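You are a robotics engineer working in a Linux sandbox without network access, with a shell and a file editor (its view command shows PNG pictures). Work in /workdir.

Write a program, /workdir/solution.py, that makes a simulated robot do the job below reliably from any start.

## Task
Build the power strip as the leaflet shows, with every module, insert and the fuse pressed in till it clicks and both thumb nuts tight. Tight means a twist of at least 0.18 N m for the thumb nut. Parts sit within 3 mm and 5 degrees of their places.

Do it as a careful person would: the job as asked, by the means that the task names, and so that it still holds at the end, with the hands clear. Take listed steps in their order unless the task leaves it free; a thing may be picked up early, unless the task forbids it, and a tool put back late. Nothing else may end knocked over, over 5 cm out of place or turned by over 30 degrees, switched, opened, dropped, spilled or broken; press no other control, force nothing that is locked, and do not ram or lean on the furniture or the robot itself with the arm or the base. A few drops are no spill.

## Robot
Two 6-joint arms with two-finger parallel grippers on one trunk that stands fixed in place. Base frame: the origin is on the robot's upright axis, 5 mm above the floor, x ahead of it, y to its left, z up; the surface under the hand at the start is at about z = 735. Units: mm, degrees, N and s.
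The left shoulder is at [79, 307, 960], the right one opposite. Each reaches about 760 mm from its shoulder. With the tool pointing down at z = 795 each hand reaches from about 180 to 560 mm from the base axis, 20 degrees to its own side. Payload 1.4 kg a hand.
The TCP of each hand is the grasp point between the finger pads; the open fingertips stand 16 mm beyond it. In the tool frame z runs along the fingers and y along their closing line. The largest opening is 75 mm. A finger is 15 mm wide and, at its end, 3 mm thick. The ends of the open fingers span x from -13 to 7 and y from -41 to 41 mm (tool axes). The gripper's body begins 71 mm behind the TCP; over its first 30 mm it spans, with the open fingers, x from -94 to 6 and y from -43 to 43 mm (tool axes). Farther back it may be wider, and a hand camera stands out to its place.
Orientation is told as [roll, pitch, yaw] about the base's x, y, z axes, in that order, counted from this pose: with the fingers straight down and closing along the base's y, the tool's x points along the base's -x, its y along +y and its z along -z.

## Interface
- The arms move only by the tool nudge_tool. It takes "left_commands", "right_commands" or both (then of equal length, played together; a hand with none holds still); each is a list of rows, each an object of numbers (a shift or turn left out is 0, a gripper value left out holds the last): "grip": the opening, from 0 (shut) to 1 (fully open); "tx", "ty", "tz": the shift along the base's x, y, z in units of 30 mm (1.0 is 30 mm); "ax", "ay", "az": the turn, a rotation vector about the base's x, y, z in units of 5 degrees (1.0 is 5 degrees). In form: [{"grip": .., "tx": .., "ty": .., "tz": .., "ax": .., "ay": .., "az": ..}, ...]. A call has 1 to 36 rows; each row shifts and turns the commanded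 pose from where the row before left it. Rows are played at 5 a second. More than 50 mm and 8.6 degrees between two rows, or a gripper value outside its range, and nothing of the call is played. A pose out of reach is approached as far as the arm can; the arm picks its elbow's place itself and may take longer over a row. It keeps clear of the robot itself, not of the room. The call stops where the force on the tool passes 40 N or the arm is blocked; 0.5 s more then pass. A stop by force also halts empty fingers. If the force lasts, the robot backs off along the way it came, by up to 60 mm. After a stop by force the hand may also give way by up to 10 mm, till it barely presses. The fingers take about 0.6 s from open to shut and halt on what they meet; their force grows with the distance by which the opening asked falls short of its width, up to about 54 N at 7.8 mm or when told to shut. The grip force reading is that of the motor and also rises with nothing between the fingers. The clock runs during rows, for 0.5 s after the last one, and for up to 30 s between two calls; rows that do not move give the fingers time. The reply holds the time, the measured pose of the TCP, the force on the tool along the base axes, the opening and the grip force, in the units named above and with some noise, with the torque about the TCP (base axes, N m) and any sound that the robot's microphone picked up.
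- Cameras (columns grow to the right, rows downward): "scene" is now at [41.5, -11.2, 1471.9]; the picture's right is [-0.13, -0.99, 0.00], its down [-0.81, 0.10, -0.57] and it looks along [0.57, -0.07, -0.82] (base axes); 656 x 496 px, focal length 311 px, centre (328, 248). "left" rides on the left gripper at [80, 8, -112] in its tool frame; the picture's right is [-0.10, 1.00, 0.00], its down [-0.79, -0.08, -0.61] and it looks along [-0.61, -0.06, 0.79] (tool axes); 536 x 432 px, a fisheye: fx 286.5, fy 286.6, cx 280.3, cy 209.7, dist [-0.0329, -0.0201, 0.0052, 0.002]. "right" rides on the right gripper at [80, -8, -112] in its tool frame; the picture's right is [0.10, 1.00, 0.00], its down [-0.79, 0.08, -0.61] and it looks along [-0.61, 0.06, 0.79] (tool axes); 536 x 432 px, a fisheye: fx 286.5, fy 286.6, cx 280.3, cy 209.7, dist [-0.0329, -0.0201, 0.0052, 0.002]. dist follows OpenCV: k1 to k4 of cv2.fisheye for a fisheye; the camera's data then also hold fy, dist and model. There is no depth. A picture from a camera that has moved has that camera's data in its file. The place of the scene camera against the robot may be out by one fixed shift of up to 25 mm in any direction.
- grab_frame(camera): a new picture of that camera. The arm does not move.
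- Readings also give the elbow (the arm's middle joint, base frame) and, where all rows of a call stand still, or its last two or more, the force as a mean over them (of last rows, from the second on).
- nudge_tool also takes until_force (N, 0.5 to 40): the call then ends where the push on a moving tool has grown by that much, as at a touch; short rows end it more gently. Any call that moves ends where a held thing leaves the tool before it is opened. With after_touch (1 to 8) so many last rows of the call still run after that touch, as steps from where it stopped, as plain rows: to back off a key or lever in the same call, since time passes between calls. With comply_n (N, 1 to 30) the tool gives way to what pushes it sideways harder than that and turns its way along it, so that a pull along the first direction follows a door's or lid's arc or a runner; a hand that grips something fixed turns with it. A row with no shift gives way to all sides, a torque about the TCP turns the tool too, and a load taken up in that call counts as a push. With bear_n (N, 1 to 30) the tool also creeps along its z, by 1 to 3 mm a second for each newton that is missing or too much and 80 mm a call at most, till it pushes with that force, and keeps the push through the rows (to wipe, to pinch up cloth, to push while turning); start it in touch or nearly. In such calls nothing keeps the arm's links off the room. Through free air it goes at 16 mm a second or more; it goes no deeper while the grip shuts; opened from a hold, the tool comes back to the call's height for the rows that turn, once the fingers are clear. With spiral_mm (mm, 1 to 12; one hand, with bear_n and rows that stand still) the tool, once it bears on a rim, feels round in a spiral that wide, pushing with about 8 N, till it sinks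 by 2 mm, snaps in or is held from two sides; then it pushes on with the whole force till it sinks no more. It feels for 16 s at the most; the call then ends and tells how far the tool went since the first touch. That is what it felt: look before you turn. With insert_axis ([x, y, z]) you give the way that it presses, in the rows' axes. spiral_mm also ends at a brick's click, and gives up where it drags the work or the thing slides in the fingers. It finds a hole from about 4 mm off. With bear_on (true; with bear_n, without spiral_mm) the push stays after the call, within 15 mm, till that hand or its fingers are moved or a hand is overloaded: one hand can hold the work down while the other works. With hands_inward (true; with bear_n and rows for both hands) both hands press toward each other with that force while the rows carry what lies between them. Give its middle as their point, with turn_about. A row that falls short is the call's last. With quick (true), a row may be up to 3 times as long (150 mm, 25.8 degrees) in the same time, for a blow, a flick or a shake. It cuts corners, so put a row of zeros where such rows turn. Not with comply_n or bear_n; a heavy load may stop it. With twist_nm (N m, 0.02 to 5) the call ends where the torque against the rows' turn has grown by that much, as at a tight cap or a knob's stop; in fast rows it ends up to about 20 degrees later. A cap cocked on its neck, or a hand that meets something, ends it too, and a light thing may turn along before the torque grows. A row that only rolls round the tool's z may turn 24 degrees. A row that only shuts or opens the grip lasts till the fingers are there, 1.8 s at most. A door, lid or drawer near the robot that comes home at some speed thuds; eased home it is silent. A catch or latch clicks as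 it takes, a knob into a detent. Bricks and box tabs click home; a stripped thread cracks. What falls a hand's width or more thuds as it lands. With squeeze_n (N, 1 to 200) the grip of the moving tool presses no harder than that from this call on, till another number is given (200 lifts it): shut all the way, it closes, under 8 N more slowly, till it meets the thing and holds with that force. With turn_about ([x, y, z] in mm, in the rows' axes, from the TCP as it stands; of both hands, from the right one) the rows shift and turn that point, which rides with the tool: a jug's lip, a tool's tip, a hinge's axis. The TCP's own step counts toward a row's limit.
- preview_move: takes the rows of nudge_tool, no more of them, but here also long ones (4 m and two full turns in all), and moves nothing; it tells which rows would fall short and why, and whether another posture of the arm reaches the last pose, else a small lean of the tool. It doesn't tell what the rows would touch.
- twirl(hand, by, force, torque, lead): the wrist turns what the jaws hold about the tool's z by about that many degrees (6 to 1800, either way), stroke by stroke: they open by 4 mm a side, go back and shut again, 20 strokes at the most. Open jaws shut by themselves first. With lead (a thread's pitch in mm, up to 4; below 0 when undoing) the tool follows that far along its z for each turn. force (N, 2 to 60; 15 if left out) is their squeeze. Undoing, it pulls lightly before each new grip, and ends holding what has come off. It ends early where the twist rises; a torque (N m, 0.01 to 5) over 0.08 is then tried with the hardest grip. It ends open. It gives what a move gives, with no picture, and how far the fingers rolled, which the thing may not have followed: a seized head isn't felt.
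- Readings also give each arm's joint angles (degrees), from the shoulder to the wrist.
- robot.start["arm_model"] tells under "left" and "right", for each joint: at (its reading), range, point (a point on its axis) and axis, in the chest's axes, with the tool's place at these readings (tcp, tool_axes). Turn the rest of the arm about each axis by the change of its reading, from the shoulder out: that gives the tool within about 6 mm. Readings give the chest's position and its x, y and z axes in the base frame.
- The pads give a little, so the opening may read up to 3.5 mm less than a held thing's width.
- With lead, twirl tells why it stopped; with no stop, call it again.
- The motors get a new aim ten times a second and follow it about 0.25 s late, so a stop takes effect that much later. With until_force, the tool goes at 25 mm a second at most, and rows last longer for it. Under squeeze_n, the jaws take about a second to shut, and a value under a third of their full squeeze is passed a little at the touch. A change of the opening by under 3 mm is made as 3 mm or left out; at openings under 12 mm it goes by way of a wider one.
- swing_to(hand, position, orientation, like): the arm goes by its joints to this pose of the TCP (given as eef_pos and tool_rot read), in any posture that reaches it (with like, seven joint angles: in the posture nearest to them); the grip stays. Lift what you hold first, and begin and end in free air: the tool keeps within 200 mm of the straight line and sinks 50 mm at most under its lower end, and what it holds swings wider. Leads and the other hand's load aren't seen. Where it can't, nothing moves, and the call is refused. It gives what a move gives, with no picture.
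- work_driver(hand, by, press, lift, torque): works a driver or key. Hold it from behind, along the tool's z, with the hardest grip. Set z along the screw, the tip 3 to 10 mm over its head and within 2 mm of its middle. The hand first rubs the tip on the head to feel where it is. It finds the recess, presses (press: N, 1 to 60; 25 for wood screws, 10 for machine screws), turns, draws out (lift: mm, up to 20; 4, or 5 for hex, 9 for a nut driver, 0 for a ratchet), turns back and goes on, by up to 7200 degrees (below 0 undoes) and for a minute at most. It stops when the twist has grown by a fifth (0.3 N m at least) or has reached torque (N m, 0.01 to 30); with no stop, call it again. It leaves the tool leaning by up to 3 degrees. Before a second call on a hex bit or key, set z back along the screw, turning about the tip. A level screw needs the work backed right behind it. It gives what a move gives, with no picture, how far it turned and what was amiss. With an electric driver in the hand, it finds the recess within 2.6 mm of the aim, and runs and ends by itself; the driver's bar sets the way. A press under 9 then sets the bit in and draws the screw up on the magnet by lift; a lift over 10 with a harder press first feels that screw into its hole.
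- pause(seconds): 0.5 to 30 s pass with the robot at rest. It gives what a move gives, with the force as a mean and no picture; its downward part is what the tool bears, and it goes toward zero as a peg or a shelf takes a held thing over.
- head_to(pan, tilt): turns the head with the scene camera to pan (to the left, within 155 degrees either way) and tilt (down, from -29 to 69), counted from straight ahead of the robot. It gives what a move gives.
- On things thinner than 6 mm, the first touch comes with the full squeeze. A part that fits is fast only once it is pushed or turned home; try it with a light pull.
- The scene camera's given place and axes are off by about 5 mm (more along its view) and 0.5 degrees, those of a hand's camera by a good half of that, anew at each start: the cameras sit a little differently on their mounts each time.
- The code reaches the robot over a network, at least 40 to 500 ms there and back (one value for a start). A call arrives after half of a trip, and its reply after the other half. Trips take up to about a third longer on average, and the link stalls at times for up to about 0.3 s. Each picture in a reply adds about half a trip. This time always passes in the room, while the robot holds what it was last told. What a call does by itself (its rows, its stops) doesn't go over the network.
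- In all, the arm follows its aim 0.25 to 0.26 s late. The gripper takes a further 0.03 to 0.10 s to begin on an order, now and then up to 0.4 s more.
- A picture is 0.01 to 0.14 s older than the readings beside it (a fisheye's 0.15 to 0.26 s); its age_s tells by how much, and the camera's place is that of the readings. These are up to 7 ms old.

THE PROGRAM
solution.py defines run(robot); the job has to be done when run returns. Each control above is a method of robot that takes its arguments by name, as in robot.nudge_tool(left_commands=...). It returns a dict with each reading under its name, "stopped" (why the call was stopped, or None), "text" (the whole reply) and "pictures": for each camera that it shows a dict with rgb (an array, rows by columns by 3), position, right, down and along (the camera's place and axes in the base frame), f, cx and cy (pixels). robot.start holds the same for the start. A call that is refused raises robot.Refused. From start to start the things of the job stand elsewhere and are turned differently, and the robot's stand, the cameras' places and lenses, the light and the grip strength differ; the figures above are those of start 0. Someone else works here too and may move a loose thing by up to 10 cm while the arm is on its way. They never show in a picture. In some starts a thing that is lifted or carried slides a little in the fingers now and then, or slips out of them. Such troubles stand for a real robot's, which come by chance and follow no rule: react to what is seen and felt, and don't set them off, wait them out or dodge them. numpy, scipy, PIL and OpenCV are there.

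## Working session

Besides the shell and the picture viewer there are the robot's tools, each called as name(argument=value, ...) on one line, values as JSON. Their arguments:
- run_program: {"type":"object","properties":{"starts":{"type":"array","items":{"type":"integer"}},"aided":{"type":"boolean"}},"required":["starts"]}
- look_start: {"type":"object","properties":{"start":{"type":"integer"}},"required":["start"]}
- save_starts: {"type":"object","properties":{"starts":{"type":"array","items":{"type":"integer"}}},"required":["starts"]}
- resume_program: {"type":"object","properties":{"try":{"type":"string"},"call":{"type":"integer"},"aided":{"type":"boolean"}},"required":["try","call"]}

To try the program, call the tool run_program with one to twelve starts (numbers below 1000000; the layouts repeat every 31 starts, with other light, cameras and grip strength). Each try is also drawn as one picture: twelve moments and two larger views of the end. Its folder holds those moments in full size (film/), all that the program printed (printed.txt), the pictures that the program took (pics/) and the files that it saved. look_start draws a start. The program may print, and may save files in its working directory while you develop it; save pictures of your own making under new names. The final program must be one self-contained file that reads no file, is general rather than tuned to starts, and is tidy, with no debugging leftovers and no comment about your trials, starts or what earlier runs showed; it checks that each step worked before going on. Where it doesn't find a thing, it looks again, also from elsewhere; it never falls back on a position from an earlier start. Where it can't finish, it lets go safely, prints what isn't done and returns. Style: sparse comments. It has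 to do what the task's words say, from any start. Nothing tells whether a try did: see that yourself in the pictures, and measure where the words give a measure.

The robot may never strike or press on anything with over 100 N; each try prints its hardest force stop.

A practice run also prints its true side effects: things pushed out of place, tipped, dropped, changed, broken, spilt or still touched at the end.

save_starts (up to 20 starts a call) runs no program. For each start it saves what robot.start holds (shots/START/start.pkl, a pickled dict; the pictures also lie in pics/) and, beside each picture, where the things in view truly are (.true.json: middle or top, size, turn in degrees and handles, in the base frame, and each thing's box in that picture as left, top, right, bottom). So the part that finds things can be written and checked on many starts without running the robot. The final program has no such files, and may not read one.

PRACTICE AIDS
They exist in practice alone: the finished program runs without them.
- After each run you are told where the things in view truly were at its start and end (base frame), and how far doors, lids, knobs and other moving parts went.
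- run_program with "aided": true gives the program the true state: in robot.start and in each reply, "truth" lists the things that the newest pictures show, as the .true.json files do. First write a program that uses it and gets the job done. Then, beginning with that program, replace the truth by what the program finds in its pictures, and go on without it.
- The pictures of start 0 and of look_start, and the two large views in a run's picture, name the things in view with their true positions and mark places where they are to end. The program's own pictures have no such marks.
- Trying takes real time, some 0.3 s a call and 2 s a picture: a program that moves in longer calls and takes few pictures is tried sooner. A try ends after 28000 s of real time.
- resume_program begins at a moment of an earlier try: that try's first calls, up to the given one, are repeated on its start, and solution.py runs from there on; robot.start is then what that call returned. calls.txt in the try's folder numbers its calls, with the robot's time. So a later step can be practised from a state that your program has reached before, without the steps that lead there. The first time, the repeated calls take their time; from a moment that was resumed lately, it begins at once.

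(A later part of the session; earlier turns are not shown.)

```bash
cd /workdir && cat src/k_job.py
```

```text
# ---------------------------------------------------------------- handling

ROUGH, FINE = np.array([1.2, 1.2, 1.3, 2, 2, 2]), np.array([0.5, 0.5, 1.5, 1, 1, 0.8])


class Handling(Scout):
    """Takes parts up, puts them down and regrasps them."""

    def planner(self, *without):
        return Planner(self.belief, self.arms, self.relief(*without))

    def look(self, arm, *parts):
        """Takes a picture and learns from the channel and these parts; gives the fit of each."""
        view = self.picture(arm)
        return [self.belief.anchor(view, self.channel)] + [self.belief.verify(view, part) for part in parts]

    def face_channel(self, arm, *parts):
        if not self.look(arm, *parts)[0].good:
            raise Trouble("the channel isn't where it should be")

    def rise(self, arm, height=HOVER, **options):
        self.glide(arm, raised(self.tool(arm), height), rest=4, **options)

    def approach(self, part, arm, hold, gap):
        """Hovers over a tool pose that is given in a loose part's frame; gives that pose after a fresh look."""
        planned = self.belief.pose(part) @ hold
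        self.banned.append((arm, planned))
        self.travel(arm, raised(planned, HOVER), gap=gap, rest=4)
        self.confirm(self.picture(arm), part)
        tool = self.belief.pose(part) @ hold
        if np.abs(offset(planned, tool)).max() > 12:
            self.banned.pop()
            raise Trouble(f"the {part.kind} lies otherwise than planned")
        return tool

    def take(self, part, move):
        arm, belief = move.arm, self.belief
        tool = self.approach(part, arm, move.grasp, move.width + SPARE)
        back = unit(UP - tool[2, 1] * tool[:3, 1])
        self.glide(arm, shift(20 * back) @ tool)
        self.settle(arm, tool, ROUGH, shift(0, 0, 12), 3, back)
        arm.play(gap=0, rest=4)
        if abs(arm.gap + 0.65 - move.width) > 2 + move.skew / 2:
            raise Trouble(f"the fingers missed the {part.kind}")
        tool, ideal = self.tool(arm), inv(move.grasp)
        error = offset(np.eye(4), inv(tool) @ belief.pose(part) @ move.grasp) * [1, 0, 1, 0, 1, 0]
        belief.put(part, arm, tool @ moved(np.eye(4), error) @ ideal, np.array([0.7, 0.3, 0.7, 0.6, 1.2, 0.6]) * (1 + move.skew / 3))
        if not self.lift(part, HOVER + 15):
            raise Trouble(f"the {part.kind} is stuck in the channel")

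    def lift(self, part, height):
        """Raises a held part and gives whether it has come free. If the channel comes up with it, it is left there."""
        arm, tool = part.carrier, self.tool(part.carrier)
        if (np.abs(inv(self.belief.pose(self.channel)) @ self.belief.pose(part))[:2, 3] < [190, 10]).all():
            self.rise(arm, 25)
            if arm.force[2] < -5.5 or arm.force[2] < -3 and not self.look(arm)[0].good:
                self.glide(arm, tool)
                self.let_go(part, 7, self.channel)
                return False
        self.glide(arm, raised(tool, height), rest=4)
        return True

    def carry(self, part, pose, tolerances, back=UP):
        arm, tool = part.carrier, pose @ inv(part.local)
        self.glide(arm, shift(20 * back) @ tool)
        self.settle(arm, tool, tolerances, part.local, 2, back)

    def let_go(self, part, spare, onto=None):
        arm = part.carrier
        arm.relax()
        self.belief.put(part, onto, self.belief.pose(part), [1, 1, 1.5, 1.5, 1.5, 2])
        arm.play(gap=arm.gap + spare, rest=3)
        self.rise(arm)

    def put_down(self, part, pose):
        arm = part.carrier
        self.travel(arm, raised(pose, HOVER) @ inv(part.local), rest=4)
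        self.look(arm, part)
        self.carry(part, raised(pose, 5), ROUGH * [3, 3, 2, 1, 1, 1])
        if self.belief.pose(part)[2, 3] > pose[2, 3] + 11:
            self.ground[norm(GRID[..., :2] - pose[:2, 3], axis=-1) < 25] = Relief.CLUTTER
            raise Trouble(f"something is in the way of the {part.kind}")
        self.glide(arm, raised(pose, -2) @ inv(part.local), 2)
        self.let_go(part, SPARE)
        self.belief.put(part, None, shift(*self.belief.pose(part)[:2, 3] - pose[:2, 3], 0) @ pose, LYING)
        self.confirm(self.picture(arm), part)

    def fetch(self, kind, goals, force):
        """Gets a part of this kind into a hand, held so that it can go to a goal; gives the part and that goal."""
        for _ in range(8):
            while len(self.known(kind)) < KIT[kind]:
                self.seek(kind, [])
            loose = [part for part in self.known(kind) if not part.carrier]
            for part in loose:
                self.inspect(part)
            plans = [(self.planner(part).first_move(part, goals, force, self.banned), part) for part in loose]
            move, part = min(plans, key=lambda plan: plan[0].cost)
            doubtful = self.clutter(self.belief.pose(part)[:3, 3], extent(kind).max() / 2 + 28)
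            if move.cost < np.inf:
                self.take(part, move)
                if move.final:
                    return part, move.target
                self.put_down(part, move.target)
            elif doubtful.any():    # that may well be the part itself or its shadow
                self.ground[doubtful] = Relief.VOID
            else:
                self.draw_near(part)
        raise Trouble(f"the {kind} can't be turned the right way")

    def easiest(self, planner, tools, width, force, extra):
        """The cost, arm and tool pose of the best of some tool poses."""
        costs = np.array([planner.effort(arm, tools, width, force) for arm in self.arms]) + extra
        for arm, tool in self.banned:
            costs[self.arms.index(arm)] += 2 * alike(tools, tool)
        return costs.min(), self.arms[costs.min(1).argmin()], tools[costs.min(0).argmin()]

    def fingertips(self, planner, point, force):
        """The best way to set shut fingertips on a point."""
        leans = [turn(1, tilt) @ DOWN @ turn(2, roll) for tilt in range(0, 76, 8) for roll in (0, 90, 180, 270)]
        tools = (shift(point) @ YAWS[:, None] @ leans).reshape(-1, 4, 4)
        lowest = np.clip(-40 * tools[:, 2, :2], [-6, -2.5], [7, 2.5])
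        tools = tools @ shift(-np.c_[lowest, np.full(len(tools), 16)])
        return self.easiest(planner, tools, -SPARE, force, 4 * (1 + tools[:, 2, 2]))

    def draw_channel(self):
        """Pulls the channel nearer by a stud if its bays lie at the edge of reach; gives whether it has."""
        belief, channel = self.belief, self.channel
        riders = [part for part in belief.parts if part.carrier is channel]
        stud, pull = self.planner(channel, *riders).best_pull(belief.pose(channel))
        holds = (shift(stud, 0, 34) @ YAWS[:, None] @ turn(1, range(-64, 65, 8)) @ DOWN @ shift(0, 0, -9)).reshape(-1, 4, 4)
        cost, arm, tool = self.easiest(self.planner(), belief.pose(channel) @ holds, 16, 0, 0)
        if not pull or cost == np.inf:
            return False
        hold = inv(belief.pose(channel)) @ tool
        self.banned.append((arm, tool))
        self.travel(arm, raised(tool, HOVER), gap=32, rest=4)
        self.face_channel(arm)
        start = belief.pose(channel)
        self.glide(arm, raised(start @ hold, 20))
        self.settle(arm, start @ hold, 2 * ROUGH, shift(0, 0, 12), 2)
        arm.play(gap=0, rest=4)
        if not 3 < arm.gap < 8:
            raise Trouble("the fingers missed the stud")
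        tool, way = self.tool(arm), unit((swung(start, stud, pull) - start)[:3, 3])
        for lead in range(10, pull + 50, 10):
            self.bear(arm, [shift(lead * way) @ tool], 12 * UP, way)
            come = (self.tool(arm) - tool)[:3, 3] @ way
            if come > pull - 5:
                break
        belief.put(channel, None, swung(start, stud, come), 2 * LYING)
        arm.relax()
        arm.play(gap=32, rest=3)
        self.rise(arm)
        self.face_channel(arm)
        return True

    def draw_near(self, part):
        """Slides a part that can't be grasped into easier reach, with shut fingertips over its far edge or on its top."""
        belief, relief = self.belief, self.relief(part)
        middle, steps = middle_of(part.kind, belief.scale, belief.pose(part)), np.arange(0, 81, 10)[:, None]

        def worth(way):
            cells, end = relief.cell(middle + steps[2:] * way * 1.3), middle + steps[-1] * way
            brink = relief.maps[cells][-1, 0] - belief.table
            return min(relief.room[cells].min(), 40) - np.hypot(end[0] - 400, abs(end[1]) - 220) / 2 - 50 * (Relief.VOID <= brink < 0)

        way = max(YAWS[:, :3, 0], key=worth)
        corners = apply(belief.pose(part), belief.body(part).corners()) - middle
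        top, planner = middle + corners[:, 2].max() * UP, self.planner(part)
        hooking = self.fingertips(planner, top + ((corners @ way).min() - 8) * way - 7 * UP, 0)
        dragging = self.fingertips(planner, top + 4 * UP, 0)
        (cost, arm, tool), force = (hooking, 0) if hooking[0] < dragging[0] + 5 else (dragging, 4)
        if cost == np.inf:
            raise Trouble(f"no hand can reach the {part.kind}")
        tool = self.approach(part, arm, inv(belief.pose(part)) @ tool, 30)
        self.glide(arm, raised(tool, 16), gap=0)
        self.settle(arm, tool, 2 * ROUGH, shift(0, 0, 16), 2)
        self.lose(part)
        self.traces[part.kind] += 60 * way
        for tools in ([tool], shift(steps * way) @ tool):
            self.bear(arm, tools, 16 * UP, -force * UP)
        arm.relax()
        self.rise(arm)

    def recover(self):
        """Gets the hands empty and clear after a trouble."""
        for arm in set(self.arms) - self.parked:
            part = self.load(arm)
            if part and arm.gap < 4:
                self.lose(part)
            arm.relax()
            arm.play(gap=0 if self.load(arm) or arm.gap < 4 else arm.gap + 6, rest=3, squeeze_n=200)
            if self.load(arm):
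                self.lift(part, HOVER)
            else:
                self.rise(arm)
        if self.channel in self.belief.parts:
            self.check_channel()
        for part in filter(None, map(self.load, self.arms)):
            planner, arm = self.planner(part), part.carrier
            rest = resting(part.kind, self.belief.scale, self.belief.pose(part), 0)
            stages, costs = planner.stages(part.kind, [shift(*-rest[:2, 3], 0) @ rest])
            costs = np.minimum(costs, 20) + np.minimum(planner.effort(arm, stages @ inv(part.local), arm.gap), 30)
            self.put_down(part, stages[costs.argmin()])


# ---------------------------------------------------------------- the job

SEATED = np.array([0.5, 0.4, 1.2, 0.4, 0.4, 0.4])   # how far a part may be off in its seat
WIGGLE = np.array([(0, 0, 0), (1, 0, 1), (-1, 0, -1), (0, 1, 0), (0, -1, 0), (0, 0, 0)])     # along x and y, about z
NUT_TWIST = 0.3     # N m, well over what counts as tight, as the reading is rough


@dataclass(eq=False)
class Seat:
    """A part's place on the channel. The other heights count from there."""
    kind: str
    x: float
    z: float
    rim: float          # where the part first meets a rim
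    inside: float       # where it has surely entered
    drops: tuple        # where the fingers may leave it
    push: float         # the force with which it is put in
    slant: float = 0.0  # it comes in at this slant along the channel, to keep off its neighbour
    part: Part = None
    done: bool = False
    twists: tuple = ()  # what the twist read while a nut ran freely
    turns: float = 0.0
    snug: bool = False


def leaflet_steps():
    return ([Seat(kind, (bay - 2.5) * BAY, FLOOR, WALL_TOP - FLOOR, 6, (0,), 10, 0.27 * (bay > 0)) for bay, kind in enumerate(MODULES)]
            + [Seat("end block", side * STUD_X, FLOOR, STUD_TOP - FLOOR, 7, (0, 24), 3) for side in (-1, 1)]
            + [Seat("fuse", -2.5 * BAY, FLOOR + 16, 20, 15, (9,), 5)]
            + [Seat(kind, 2.5 * BAY + side * POCKET_X, FLOOR + 20, 16, 11, (6,), 5)
               for kind, side in (("blue insert", -1), ("yellow insert", 1))]
            + [Seat("cover", 0, 20.5, 22.6, 8, (0,), 5)]
            + [Seat("nut", side * STUD_X, 41.2, 14.4, 10.5, (6,), 4) for side in (-1, 1)])


class Assembly(Handling):
    """Carries out the leaflet's steps."""

    def __init__(self, robot):
        super().__init__(robot)
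        self.seats = leaflet_steps()

    def build(self):
        self.survey()
        for seat in self.seats:
            self.persist(self.install, seat)
        self.persist(self.tighten, self.seats[-2])   # drawing down the second nut can ease the first

    def withdraw(self):
        """Ends with both hands empty and out of the way."""
        for attempt in range(3):
            with contextlib.suppress(Trouble):
                if attempt or not all(seat.done for seat in self.seats):
                    self.recover()
                for arm in self.arms:
                    self.park(arm)
                return

    def persist(self, step, seat, attempts=12):
        self.banned, seat.done = [], False
        self.listen()
        for left in reversed(range(attempts)):
            try:
                if left < attempts - 1:
                    self.recover()
                step(seat)
                seat.done = True
                return
            except Trouble as trouble:
                print(f"{seat.kind}: {trouble}")
                if not left:
                    raise

    def install(self, seat):
        if not self.occupant(seat):
            if seat.kind in MODULES and self.draw_channel():
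                self.draw_channel()
            self.insert(seat)
        seat.part = self.occupant(seat)
        if not seat.turns:
            self.admit(seat)
        if seat.kind == "nut":
            self.tighten(seat)
        elif (seat.kind in MODULES or self.hosts(seat)) and not self.clicked():
            self.poke(seat)

    def occupant(self, seat):
        """The part that has been left on the channel for a seat, if any."""
        taken = [other.part for other in self.seats if other is not seat]
        return next((part for part in self.known(seat.kind) if part.carrier is self.channel and part not in taken), None)

    def hosts(self, seat):
        """The seats of the module that a fuse or an insert goes into: one or none."""
        return [other for other in self.seats[:6] if other.z < seat.z and abs(other.x - seat.x) < BAY / 3]

    def home(self, seat, like=None):
        """The pose of a part that is home in its seat, turned the way that is most like another pose."""
        base, place = self.channel, np.array([seat.x, 0, seat.z])
        for host in self.hosts(seat):
            base, place = host.part, place - [host.x, 0, host.z]
        poses = self.belief.pose(base) @ shift(place * self.belief.scale) @ twins(seat.kind)
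        return poses[0 if like is None else (poses[:, :3, 0] @ like[:3, 0]).argmax()]

    def height(self, part, goal):
        return self.belief.pose(part)[2, 3] - goal[2, 3]

    def sideways(self, seat):
        return self.belief.pose(self.channel)[:3, 0] * seat.slant

    def over(self, seat, goal, height):
        """The pose of a part that is so high on its way in."""
        return shift(self.sideways(seat) * max(height - seat.rim, 0)) @ raised(goal, height)

    def lower(self, seat, part, goal, depth):
        """Goes down, from the rim on in short steps, till the held part is stopped or is less than so high."""
        heights = np.arange(seat.rim * self.belief.scale + 17, depth - 11, -4)
        aims = self.run_up(part.carrier, [self.over(seat, goal, height) @ inv(part.local) for height in heights])
        for leg, height in zip(np.split(aims, range(10, len(aims), 2)), heights[6::2]):
            part.carrier.play(leg)
            if not depth < self.height(part, goal) < height + 4:
                break

    def press(self, part, goal, force, wiggle=WIGGLE[:1]):
        tools = raised(goal, self.height(part, goal)) @ turn(2, 3 * wiggle[:, 2]) @ inv(part.local)
        self.bear(part.carrier, tools, part.local[:3, 3], force * (0.45 * wiggle[:, :2] @ goal[:3, :2].T - UP))

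    def press_home(self, part, goal, forces):
        """Presses harder and harder till there is a click; gives whether there was one."""
        with contextlib.suppress(Trouble):
            for force in forces:
                if self.clicked() or norm(part.carrier.force) > forces[-1]:
                    break
                self.press(part, goal, force)
            part.carrier.relax()
        return self.clicked()

    def aim_at(self, seat, arm, *parts):
        """Looks at a seat from where the hand is, and at these parts."""
        self.face_channel(arm, *(host.part for host in self.hosts(seat)), *parts)

    def insert(self, seat):
        """Fetches a part and leaves it in its seat; a module is pressed home while it is held."""
        scale, module = self.belief.scale, seat in self.seats[:6]
        goals = [(raised(self.home(seat), drop * scale), 8 * rank) for rank, drop in enumerate(seat.drops)]
        part, target = self.fetch(seat.kind, goals, MOST_FORCE if module else seat.push)
        arm, rim, drop = part.carrier, seat.rim * scale, target[2, 3] - self.home(seat)[2, 3]
        self.travel(arm, self.over(seat, self.home(seat, target), rim + 50) @ inv(part.local), rest=4)
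        self.aim_at(seat, arm, part)
        self.listen()
        for effort in range(4):
            self.carry(part, self.over(seat, self.home(seat, target), rim + 22), FINE, UP + self.sideways(seat))
            self.aim_at(seat, arm, part)
            goal = self.home(seat, target)
            if self.enter(seat, part, goal, max(seat.inside * scale, drop + 3), effort):
                if module:
                    self.press_home(part, goal, np.arange(13, MOST_FORCE + 1, 3))
                elif self.height(part, goal) > drop + 4:
                    self.press(part, goal, 3)
                if not module or self.clicked() or self.height(part, goal) < 2.5 + 2 * effort:
                    return self.let_go(part, 7, self.channel)
                if not self.lift(part, rim + 15):
                    return
        raise Trouble(f"the {seat.kind} doesn't find its way in")

    def enter(self, seat, part, goal, inside, effort):
        """Pecks round the goal, with more effort wider and harder, till the held part sinks to the height that counts as inside.

        The spots spread most along the line of sight, as that is where the camera errs."""
        arm, belief = part.carrier, self.belief
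        sight = turn(2, bearing((goal - self.tool(arm) @ belief.mounts[arm])[:3, 3]))[:3, :3] * [1.6, 0.75, 0]
        wiggle = WIGGLE if seat.kind in ("end block", "cover", "nut") else WIGGLE[:1]
        for peck in range(6 + 3 * effort):
            spot = shift(sight @ turn(2, 137.5 * peck + 90 * effort)[:3, 0] * (0.4 + 0.1 * effort) * np.sqrt(peck)) @ goal
            self.lower(seat, part, spot, inside)
            height, before = self.height(part, goal), np.inf
            self.correct(arm, shift(offset(belief.pose(part), self.over(seat, spot, height))[:3]) @ self.tool(arm))
            while inside < height < before - 2.5 and not self.clicked():
                self.press(part, spot, seat.push * (1 + effort / 5), wiggle)
                height, before = self.height(part, goal), height
            if height <= inside and norm((belief.pose(part) - goal)[:2, 3]) < 6 or self.clicked():
                return True
            arm.relax()
            self.glide(arm, self.over(seat, goal, max(height, seat.rim) + 10) @ inv(part.local))
        return False

    def gauge(self, seat, view):
        """How high a part stands over its seat, as far as a view shows it there."""
        belief, part = self.belief, seat.part
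        belief.anchor(view, self.channel)
        goal, others = self.home(seat, belief.pose(part)), belief.bodies(part)
        heights = np.arange(0, seat.inside + 9, 2.5)
        fits = [refine(view, belief.body(part).at(raised(goal, height)), stiffness(SEATED), others, (3, 2)) for height in heights]
        belief.put(part, self.channel, raised(goal, heights[np.argmax([fit.merit for fit in fits])]), SEATED)
        return self.height(part, goal) if belief.measure(view, part, 0.55).good else np.inf

    def admit(self, seat):
        """Makes sure that a part has clicked or is seen far enough in its seat; if not, it counts as loose again."""
        belief, part, proud = self.belief, seat.part, 3 if seat.kind in ("end block", "cover") else seat.inside + 1
        height, tried = 0 if self.clicked() else np.inf, []
        for arm in set(self.arms) - self.parked if height else ():
            height, tried = self.gauge(seat, self.picture(arm)), [self.tool(arm)]
        while height > proud and len(tried) < 3:
            top = apply(self.home(seat), [extent(seat.kind) * [0.4, 0, 1]])
            height = self.gauge(seat, self.peer(top, 200, tried, directions=YAWS[:, :3, :3] @ unit([1, 0, -1.3])))
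        if height > proud:
            self.unseat(seat)
            raise Trouble(f"the {seat.kind} doesn't sit in its place")
        belief.put(part, self.channel, raised(self.home(seat, belief.pose(part)), height * (height > 3)), SEATED)

    def unseat(self, seat):
        self.belief.put(seat.part, None, self.belief.pose(seat.part), [2, 2, 3, 3, 3, 3])
        seat.part = None

    def poke(self, seat):
        """Presses a part home with shut fingertips. A module that doesn't click even so has to come out again."""
        top = apply(self.home(seat), extent(seat.kind)[2] * self.belief.scale * UP)
        cost, arm, tool = self.fingertips(self.planner(seat.part), top, MOST_FORCE)
        if cost == np.inf:
            raise Trouble(f"no hand can press the {seat.kind}")
        self.banned.append((arm, tool))
        tips = Part(seat.kind, inv(tool) @ self.home(seat), arm)
        self.travel(arm, raised(tool, HOVER), gap=30, rest=4)
        self.aim_at(seat, arm)
        arm.play(gap=0, rest=2)
        self.lower(seat, tips, self.home(seat), -5)
        if not self.press_home(tips, self.home(seat), np.arange(7, MOST_FORCE + 4, 3)):
            if seat.kind in MODULES:
                self.unseat(seat)
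            raise Trouble(f"the {seat.kind} doesn't click")
        self.admit(seat)
        self.rise(arm)

    def stroke(self, seat):
        """The arm and the tool poses, from a nut's seat, of the best clockwise stroke that a hand can give it."""
        planner, width = self.planner(seat.part), extent("nut")[0] * self.belief.scale
        best = 0, None, ()
        for arm, tilt in itertools.product(self.arms, range(-56, 37, 8)):
            arc = shift(11 * UP) @ turn(2, np.arange(540, 0, -7.5)) @ turn(1, tilt) @ DOWN @ shift(0, 0, BITE - 16)
            worth = 1 / (3 + planner.effort(arm, self.home(seat) @ arc, width - 6))
            runs, count = ndimage.label(worth > 0.55 * worth.max())
            for run in range(1, count + 1):
                best = max(best, (worth[runs == run].sum(), arm, arc[runs == run]), key=lambda way: way[0])
        if len(best[2]) < 4:
            raise Trouble("no hand can turn the nut")
        return best[1:]

    def tighten(self, seat):
        """Runs a nut down with a grip so light that it slips at the end, then twists it tight with a hard one."""
        belief, (arm, arc) = self.belief, self.stroke(seat)
        opening, turns = extent("nut")[0] * belief.scale + 11, (len(arc) - 1) * 7.5 / 360
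        self.travel(arm, raised(self.home(seat) @ arc[0], HOVER), gap=opening, rest=4)
        self.aim_at(seat, arm)
        self.glide(arm, raised(self.home(seat) @ arc[0], 20))
        for count in range(int(12 / turns)):
            tools = self.home(seat) @ arc
            self.settle(arm, tools[0], ROUGH * 1.5, shift(0, 0, 12), 2)
            path = np.array([belief.joints(arm, tool) for tool in tools])
            tight = self.wring(seat, arm, path) if seat.snug or seat.turns > 9 else self.spin(seat, arm, path)
            seat.turns += turns
            arm.relax()
            arm.play(gap=opening, rest=1, squeeze_n=200)
            belief.put(seat.part, self.channel, raised(self.home(seat), max(0, 6 - seat.turns)), SEATED)
            if tight:
                return self.rise(arm)
            arm.follow(path[norm(path - arm.q, axis=1).argmin()::-1], rest=1)
            if count % 3 == 2:
                self.aim_at(seat, arm)
        seat.turns, seat.twists, seat.snug = 0, (), False
        raise Trouble("the nut doesn't get tight")

    def spin(self, seat, arm, path):
        """Gives a nut a whole stroke with a light grip, and notes if it resists or slips. It isn't tight after that."""
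        arm.play(gap=0, rest=1, squeeze_n=22)
        seat.snug = bool(seat.twists)
        with contextlib.suppress(Trouble):
            arm.follow(path + strain(arm.side, path, 12 * UP, -3 * UP) * (seat.turns < 1.2))
            seat.snug = len(seat.twists) > 2 and arm.twist > np.median(seat.twists) + 0.1
            seat.twists += (arm.twist,) * (len(seat.twists) < 7)
        return False

    def wring(self, seat, arm, path):
        """Turns a nut on in small steps with a hard grip; gives whether it has got tight."""
        arm.play(gap=0, rest=3)
        twists, lead = [np.median(seat.twists or 0.08)], drag(arm.side, path[0]) * np.sign(path[1] - path[0])
        for aim in np.linspace(path[:-1], path[1:], 3, axis=1)[:, 1:].reshape(-1, 6):
            arm.play([aim + lead], rest=1)
            twists.append(arm.twist)
            seat.snug = np.mean(twists[-2:]) > twists[0] + NUT_TWIST
            if seat.snug:
                break
        return seat.snug


def run(robot):
    job = Assembly(robot)
    try:
        job.build()
    except Exception as trouble:    # whatever it is, the hands still have to let go
        print(f"Giving up: {trouble}")
    job.withdraw()
    undone = [seat.kind for seat in job.seats if not seat.done]
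    print("Not done: " + ", ".join(undone) if undone else "The power strip is built.")
```

```bash
cd /workdir && cat src/e_arm.py src/j_scout.py
```

```text
# ---------------------------------------------------------------- arms

LINKS = [((0, 0, 0), 2), ((20, 0, 0), 1), ((0, 0, 264), 1), ((-60, 0, 245), 1), ((0, 0, 74), 0), ((0, 0, 0), 2)]
TCP = np.array([44, 0, 166.4])
LOWEST, HIGHEST = np.array([-125, -75, 22, -88, -87, -117]), np.array([125, 110, 174, 88, 87, 117])
SPRING = np.radians([80, 80, 80, 10, 10, 10])   # N m per degree between a joint and its aim
MASSES = [(1.5, (0, 0, 130)), (1.0, (-50, 0, 120)), (0.45, (0, 0, 55)), (0.35, (0, 0, 5)), (0.6, (5, 0, 70))]
DOWN = np.diag([-1.0, 1, -1, 1])
OPEN = 75.0


def shoulder(side):
    return np.array([60.0, 300 * side, 960])


def frames(side, q):
    """The frames of the base, the six links and the tool."""
    chain = [shift(shoulder(side))]
    for (link, axis), a in zip(LINKS, np.transpose(q)):
        chain.append(chain[-1] @ shift(link) @ turn(axis, a))
    return chain + [chain[-1] @ shift(TCP)]


def room_of(q):
    """By how many degrees joint angles keep off the joints' ends."""
    return np.minimum(q - LOWEST, HIGHEST - q).min(-1)


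def inverse(side, T):
    """Joint angles for one tool pose or many."""
    R = T[..., :3, :3]
    w = T[..., :3, 3] - R @ TCP - shoulder(side)
    swing = np.arctan2(w[..., 1], w[..., 0])
    c, s = np.cos(swing)[..., None], np.sin(swing)[..., None]
    out, left = c * R[..., 0, :] + s * R[..., 1, :], c * R[..., 1, :] - s * R[..., 0, :]
    pitch = np.arctan2(out[..., 2], R[..., 2, 2]) % (2 * np.pi)
    r, z = np.hypot(w[..., 0], w[..., 1]) - 20 - 74 * np.sin(pitch), w[..., 2] - 74 * np.cos(pitch)
    upper, fore = 264, np.hypot(60, 245)
    cosine = (r * r + z * z - upper ** 2 - fore ** 2) / (2 * upper * fore)
    bend = np.arccos(np.clip(cosine, -1, 1))
    lift = np.arctan2(r, z) - np.arctan2(fore * np.sin(bend), upper + fore * np.cos(bend))
    elbow = bend + np.arctan2(60, 245)
    return np.degrees(np.stack([swing, lift, elbow, pitch - lift - elbow, np.arcsin(np.clip(-left[..., 2], -1, 1)),
                                np.arctan2(left[..., 0], left[..., 1])], -1))


def jacobian(side, q, point):
    """The step of a point, given in the tool frame, for one degree of each joint."""
    chain = frames(side, q)
    point = chain[-1][..., :3, :] @ np.r_[point, 1]
    columns = [(np.radians(np.cross(frame[..., :3, axis], point - frame[..., :3, 3])), frame[..., :3, axis])
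               for frame, (_, axis) in zip(chain[1:], LINKS)]
    return np.stack([np.concatenate(column, -1) for column in columns], -1)


def strain(side, q, point, force):
    """How far the joints' aims have to lie beyond q to exert a force at a point of the tool."""
    return np.degrees(force) / 1000 @ jacobian(side, q, point)[..., :3, :] / SPRING


def weight(side, q):
    """The torque of gravity on each joint."""
    chain = frames(side, q)[1:]
    spots = [(mass, frame[..., :3, :] @ np.r_[spot, 1]) for (mass, spot), frame in zip(MASSES, chain[1:])]
    levers = [sum(mass * (spot - frame[..., :3, 3]) for mass, spot in spots[max(i - 1, 0):]) for i, frame in enumerate(chain)]
    return np.stack([np.cross(lever, frame[..., :3, axis])[..., 2] for lever, frame, (_, axis) in zip(levers, chain, LINKS)], -1) / 102


def drag(side, q):
    """The degrees by which friction keeps each joint behind its aim."""
    return np.array([0.21, 0.15, 0.15, 0.33, 0.38, 0.34]) + np.repeat([0.066, 0.3], 3) * np.abs(weight(side, q))


def line(A, B, stride):
    """Poses from A (left out) to B, about so many millimetres apart."""
    step = offset(A, B)
    n = int(np.ceil(max(norm(step[:3]), 4 * norm(step[3:]), 1e-3) / stride))
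    return [moved(A, step * (i + 1) / n) for i in range(n)]


class Trouble(Exception):
    """Something has failed that another attempt may put right."""


class Arm:
    """Moves one arm in terms of its own readings, making up for the friction in its joints."""

    def __init__(self, robot, name):
        self.robot, self.name, self.side = robot, name, 1 if name == "left" else -1
        self.clicked, self.bias = False, 0
        self.read(robot.start)
        self.aim = self.q

    def read(self, reply):
        pose = shift(reply[self.name + "_eef_pos"])
        pose[:3, :3] = Rotation.from_euler("xyz", reply[self.name + "_tool_rot"], degrees=True).as_matrix()
        self.reply, self.pose = reply, pose @ DOWN
        self.q, self.gap = inverse(self.side, self.pose), reply[self.name + "_finger_gap"]
        self.force, self.twist = np.array(reply[self.name + "_force"]), reply[self.name + "_ft_torque"][2]
        self.clicked |= any(sound in str(reply.get("heard")) for sound in ("snap", "click"))

    def play(self, aims=(), gap=None, rest=0, **options):
        """Sends the joints' aims, one to a row."""
        rows = []
        for aim in np.clip(np.reshape(aims, (-1, 6)), LOWEST, HIGHEST):
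            for n in itertools.count(1):
                poses = frames(self.side, np.linspace(self.aim, aim, n + 1))[-1]
                poses[:, :3, 3] = poses[:, :3, 3].round(1)   # the robot takes shifts in tenths of a millimetre
                steps = np.array([offset(a, b) for a, b in zip(poses, poses[1:])])
                if norm(steps[:, :3], axis=1).max() < 48 and norm(steps[:, 3:], axis=1).max() < 8.4:
                    break
            rows += [dict(zip(("tx", "ty", "tz", "ax", "ay", "az"), map(float, step / [30, 30, 30, 5, 5, 5])))
                     for step in steps]
            self.aim = aim
        rows += [{} for _ in range(rest)]
        if gap is not None:
            rows[0]["grip"] = float(np.clip(gap / OPEN, 0, 1))
        for first in range(0, len(rows), 36):
            try:
                self.read(self.robot.nudge_tool(**{self.name + "_commands": rows[first:first + 36]}, **options))
                complaint = self.reply["stopped"] or [self.reply[key] for key in self.reply if "out of reach" in key]
            except self.robot.Refused as refusal:
                complaint = f"refused: {refusal}"
            if complaint:
                self.reset_aim()
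                raise Trouble(f"the {self.name} arm stopped short: {complaint}")

    def reset_aim(self):
        """After a stop the robot's aim is unknown; a swing to where the hand is makes it known again."""
        pose = {"position": self.reply[self.name + "_eef_pos"], "orientation": self.reply[self.name + "_tool_rot"]}
        self.aim = self.q
        with contextlib.suppress(self.robot.Refused):
            self.read(self.robot.swing_to(hand=self.name, **pose))

    def follow(self, path, **options):
        """Goes along joint angles, of which the first are the present ones, with each aim ahead by its joint's drag."""
        self.play(path[1:] + drag(self.side, path[1:]) * np.tanh(25 * len(path) * np.diff(path, axis=0)), **options)

    def relax(self):
        self.play(np.linspace(self.aim, self.q, 4)[1:])


# ---------------------------------------------------------------- surveying the table

KIT = {"cover": 1, "fuse module": 1, "white module": 2, "red module": 1, "charger": 1, "data module": 1,
       "end block": 2, "fuse": 1, "blue insert": 1, "yellow insert": 1, "nut": 2}


class Scout(Rig):
    """Finds the channel, the parts and what else lies about, and finds them again when they have moved."""

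    def survey(self):
        belief = self.belief
        search = self.find_channel()
        leaflet = search.leaflet(belief.pose(self.channel)).pose
        belief.put(Part("leaflet"), None, raised(leaflet, belief.table - leaflet[2, 3]), 3 * LYING)
        belief.measure(search.view, belief.parts[-1], 0.5)
        for arm in self.arms:
            self.calibrate(arm)
        searches = [self.overview()]
        belief.measure(searches[0].view, self.channel, 0.6)
        for kind, count in KIT.items():
            with contextlib.suppress(Trouble):
                while len(self.known(kind)) < count:
                    self.seek(kind, searches)
        belief.orient(searches[0].view)
        bare, strange, shown = np.any([search.ground() for search in searches], axis=0)
        unfit = ~bare & (strange | ~shown)
        feet = [apply(body.pose, body.bounds() * np.array([1, 0, 0]))[:, :2] for body in belief.bodies()]
        sides = ConvexHull(np.concatenate(feet)).equations
        among = (GRID[..., :2] @ sides[:, :2].T + sides[:, 2]).max(-1) < 15    # only between the parts is there table for sure
        self.ground[:] = np.where(among & ~opened(unfit, 7), Relief.BARE, Relief.VOID)
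        self.ground[opened(unfit & ~opened(unfit, 110), 12)] = Relief.CLUTTER

    def known(self, kind):
        return [part for part in self.belief.parts if part.kind == kind]

    def clutter(self, place, radius):
        """The cells so near a place that are taken to hold something that isn't part of the kit."""
        return (self.ground == Relief.CLUTTER) & (norm(GRID[..., :2] - place[:2], axis=-1) < radius)

    def overview(self, pan=0):
        for arm in self.arms:
            self.park(arm)
        self.robot.head_to(pan=pan, tilt=55)
        return Search(self.belief, self.picture())

    def find_channel(self):
        belief = self.belief
        for pan in (0, 20, -20):
            search = self.overview(pan)
            for lead in search.leads("channel"):
                fit = search.identify("channel", lead, np.eye(4))
                belief.put(self.channel, None, resting("channel", 1, fit.pose, belief.table), 5 * LYING)
                if fit.colour > 0.3 and belief.measure(search.view, self.channel, 0.65).good:
                    return search
                belief.forget(self.channel)
        raise Trouble("the channel isn't in sight")

    def check_channel(self):
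        """Follows the channel if it has been moved."""
        belief, search = self.belief, self.overview()
        if not belief.measure(search.view, self.channel, 0.6).good:
            body, others = belief.assembly(self.channel)
            poses = [shift(x, y, 0) @ body.pose @ turn(2, yaw) for x in (-80, 0, 80) for y in (-80, 0, 80) for yaw in range(-30, 31, 3)]
            fit = search.best_fit(body, others, poses, 45)
            if fit.share > 0.55:
                belief.put(self.channel, None, resting("channel", 1, fit.pose, belief.table), LYING)

    def calibrate(self, arm):
        """Learns an arm's flaws by looking at the whole channel, then at its nearer half, from several sides."""
        tried, found = [], 0
        for attempt in range(16):
            channel = self.belief.pose(self.channel)
            along = np.linspace(-190 if found < 3 else 0, 190, 7) * np.sign(channel[1, 0]) * arm.side
            with contextlib.suppress(Trouble):
                view = self.peer(apply(channel, np.outer(along, [1, 0, 0])), 330 - 15 * found, tried, [arm], OPEN - 8 * found)
                self.belief.measure(view, Part("fingers", np.eye(4), arm), 0.7)
                if self.belief.anchor(view, self.channel, 0.72).good:
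                    found += 1
                    if found < 3:
                        self.belief.review(view, self.channel)
                elif (attempt - found) % 3 == 1:
                    self.check_channel()
            if found == 7:
                return
        if found < 4:
            raise Trouble(f"the {arm.name} hand doesn't see the channel")

    def peer(self, points, distance, tried, arms=None, gap=OPEN, directions=(-UP,)):
        """Takes a picture of some points with the hand that has the best view."""
        ways = [(*self.viewpoint(arm, points, distance, tried, directions), arm) for arm in arms or self.arms]
        tool, cost, arm = min(ways, key=lambda way: way[1] + 0.5 * (way[2] in self.parked))
        if cost == np.inf:
            raise Trouble(f"no hand can look at {np.round(np.mean(points, axis=0))}")
        tried.append(tool)
        self.travel(arm, tool, gap=gap, rest=4)
        return self.picture(arm)

    def lookouts(self, kind, searches):
        """Where to look for a part: where it last was, at the leads from the head's camera, then all over."""
        if kind in self.traces:
            yield from [np.r_[self.traces.pop(kind)[:2], 90]] * 2
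        for pan in (0, 25, -25):
            scene = searches[0] if searches and not searches[0].view.arm and not pan else self.overview(pan)
            leads = scene.leads(kind, 4 if pan else 6)
            seen = [any(search.view.arm and norm(search.view.eye[:2] - lead[:2]) < 100 for search in searches) for lead in leads]
            yield from leads[np.argsort(seen, kind="stable")][:2 if pan else 4]
        yield from ((x, y, 90) for y in range(-550, 551, 220) for x in (240, 450, 660))

    def seek(self, kind, searches):
        """Looks about till it has found one more part of a kind."""
        count, tried = len(self.known(kind)), []
        for x, y, yaw, *_ in self.lookouts(kind, searches):
            spine = np.outer(np.linspace(-0.5, 0.5, 7), [extent(kind)[0], 0, 0])
            points = apply(shift(x, y, self.belief.table + 15) @ turn(2, yaw), spine)
            with contextlib.suppress(Trouble):
                view = self.peer(points, 310 if kind == "cover" else 250, tried)
                self.belief.anchor(view, self.channel)
                searches.append(self.notice(view, kind, np.array([x, y, yaw, 0])))
            if len(self.known(kind)) > count:
                return
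            del tried[:-1]
        self.fallen.add(kind)
        raise Trouble(f"the {kind} isn't to be found")

    def notice(self, view, wanted, hunch):
        """Takes note of the missing parts that a view shows.

        The wanted kind is also tried at a hunch, and on all its faces; but any box would pass for a lying module."""
        belief, search = self.belief, Search(self.belief, view)
        for kind, count in KIT.items():
            for lead in [*search.leads(kind, 3), *[hunch] * (kind == wanted)] if len(self.known(kind)) < count else ():
                if len(self.known(kind)) == count or norm(np.r_[lead[:2], belief.table] - view.eye) > 400:
                    continue
                ways = rests(kind, belief.scale)
                fit = search.identify(kind, lead, ways.pop(int(extent(kind).argmax() == 2)))
                may_lie = kind not in MODULES or kind in self.fallen and self.clutter(lead, 12).sum() < 30
                if kind == wanted and fit.share < 0.85 and may_lie:
                    rivals = [search.identify(kind, lead, rest) for rest in ways]
                    fit = max([fit] + [rival for rival in rivals if rival.share > fit.share + 0.08], key=lambda fit: fit.merit)
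                if search.convinces(kind, fit, 0.77 if kind == wanted else 0.82):
                    part = Part(kind, unsure=fit.pose[2, 2] < 0.9 or kind in self.fallen)
                    belief.put(part, None, resting(kind, belief.scale, fit.pose, belief.table), LYING)
                    belief.measure(view, part, 0.6)
        if wanted in self.fallen and len(self.known(wanted)) < KIT[wanted]:
            fit = search.rummage(wanted, hunch)
            if fit.count > 20 and search.convinces(wanted, fit, 0.78):
                belief.put(Part(wanted, unsure=True), None, fit.pose, LEANING)
                belief.measure(view, belief.parts[-1], 0.6)
        return search

    def lose(self, part):
        pose = self.belief.pose(part)
        if part.carrier or pose[2, 2] < 0.9:
            self.fallen.add(part.kind)
        self.traces[part.kind] = pose[:3, 3]
        self.belief.forget(part)

    def confirm(self, view, part):
        """Makes sure that a loose part lies as it is thought to, or else forgets it."""
        belief = self.belief
        belief.anchor(view, self.channel)
        good = belief.verify(view, part).good
        part.unsure &= part.kind != "cover" and belief.review(view, part) < 4
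        if not good and not belief.verify(view, part).good:
            self.lose(part)
            raise Trouble(f"the {part.kind} isn't where it should be")

    def inspect(self, part):
        """Looks at a part from its ends till it is clear which way round it lies."""
        tried, pose = [], self.belief.pose(part)
        axis = pose[:3, 2 if abs(pose[2, 2]) < 0.9 else 0]
        directions = unit([axis - 1.1 * UP, -axis - 1.1 * UP])
        while part.unsure and len(tried) < 3:
            self.confirm(self.peer([middle_of(part.kind, self.belief.scale, pose)], 200, tried, directions=directions), part)
            directions = unit([-np.sign(tried[-1][:3, :3] @ SIGHT @ axis) * axis - 1.1 * UP])
        part.unsure = False
```

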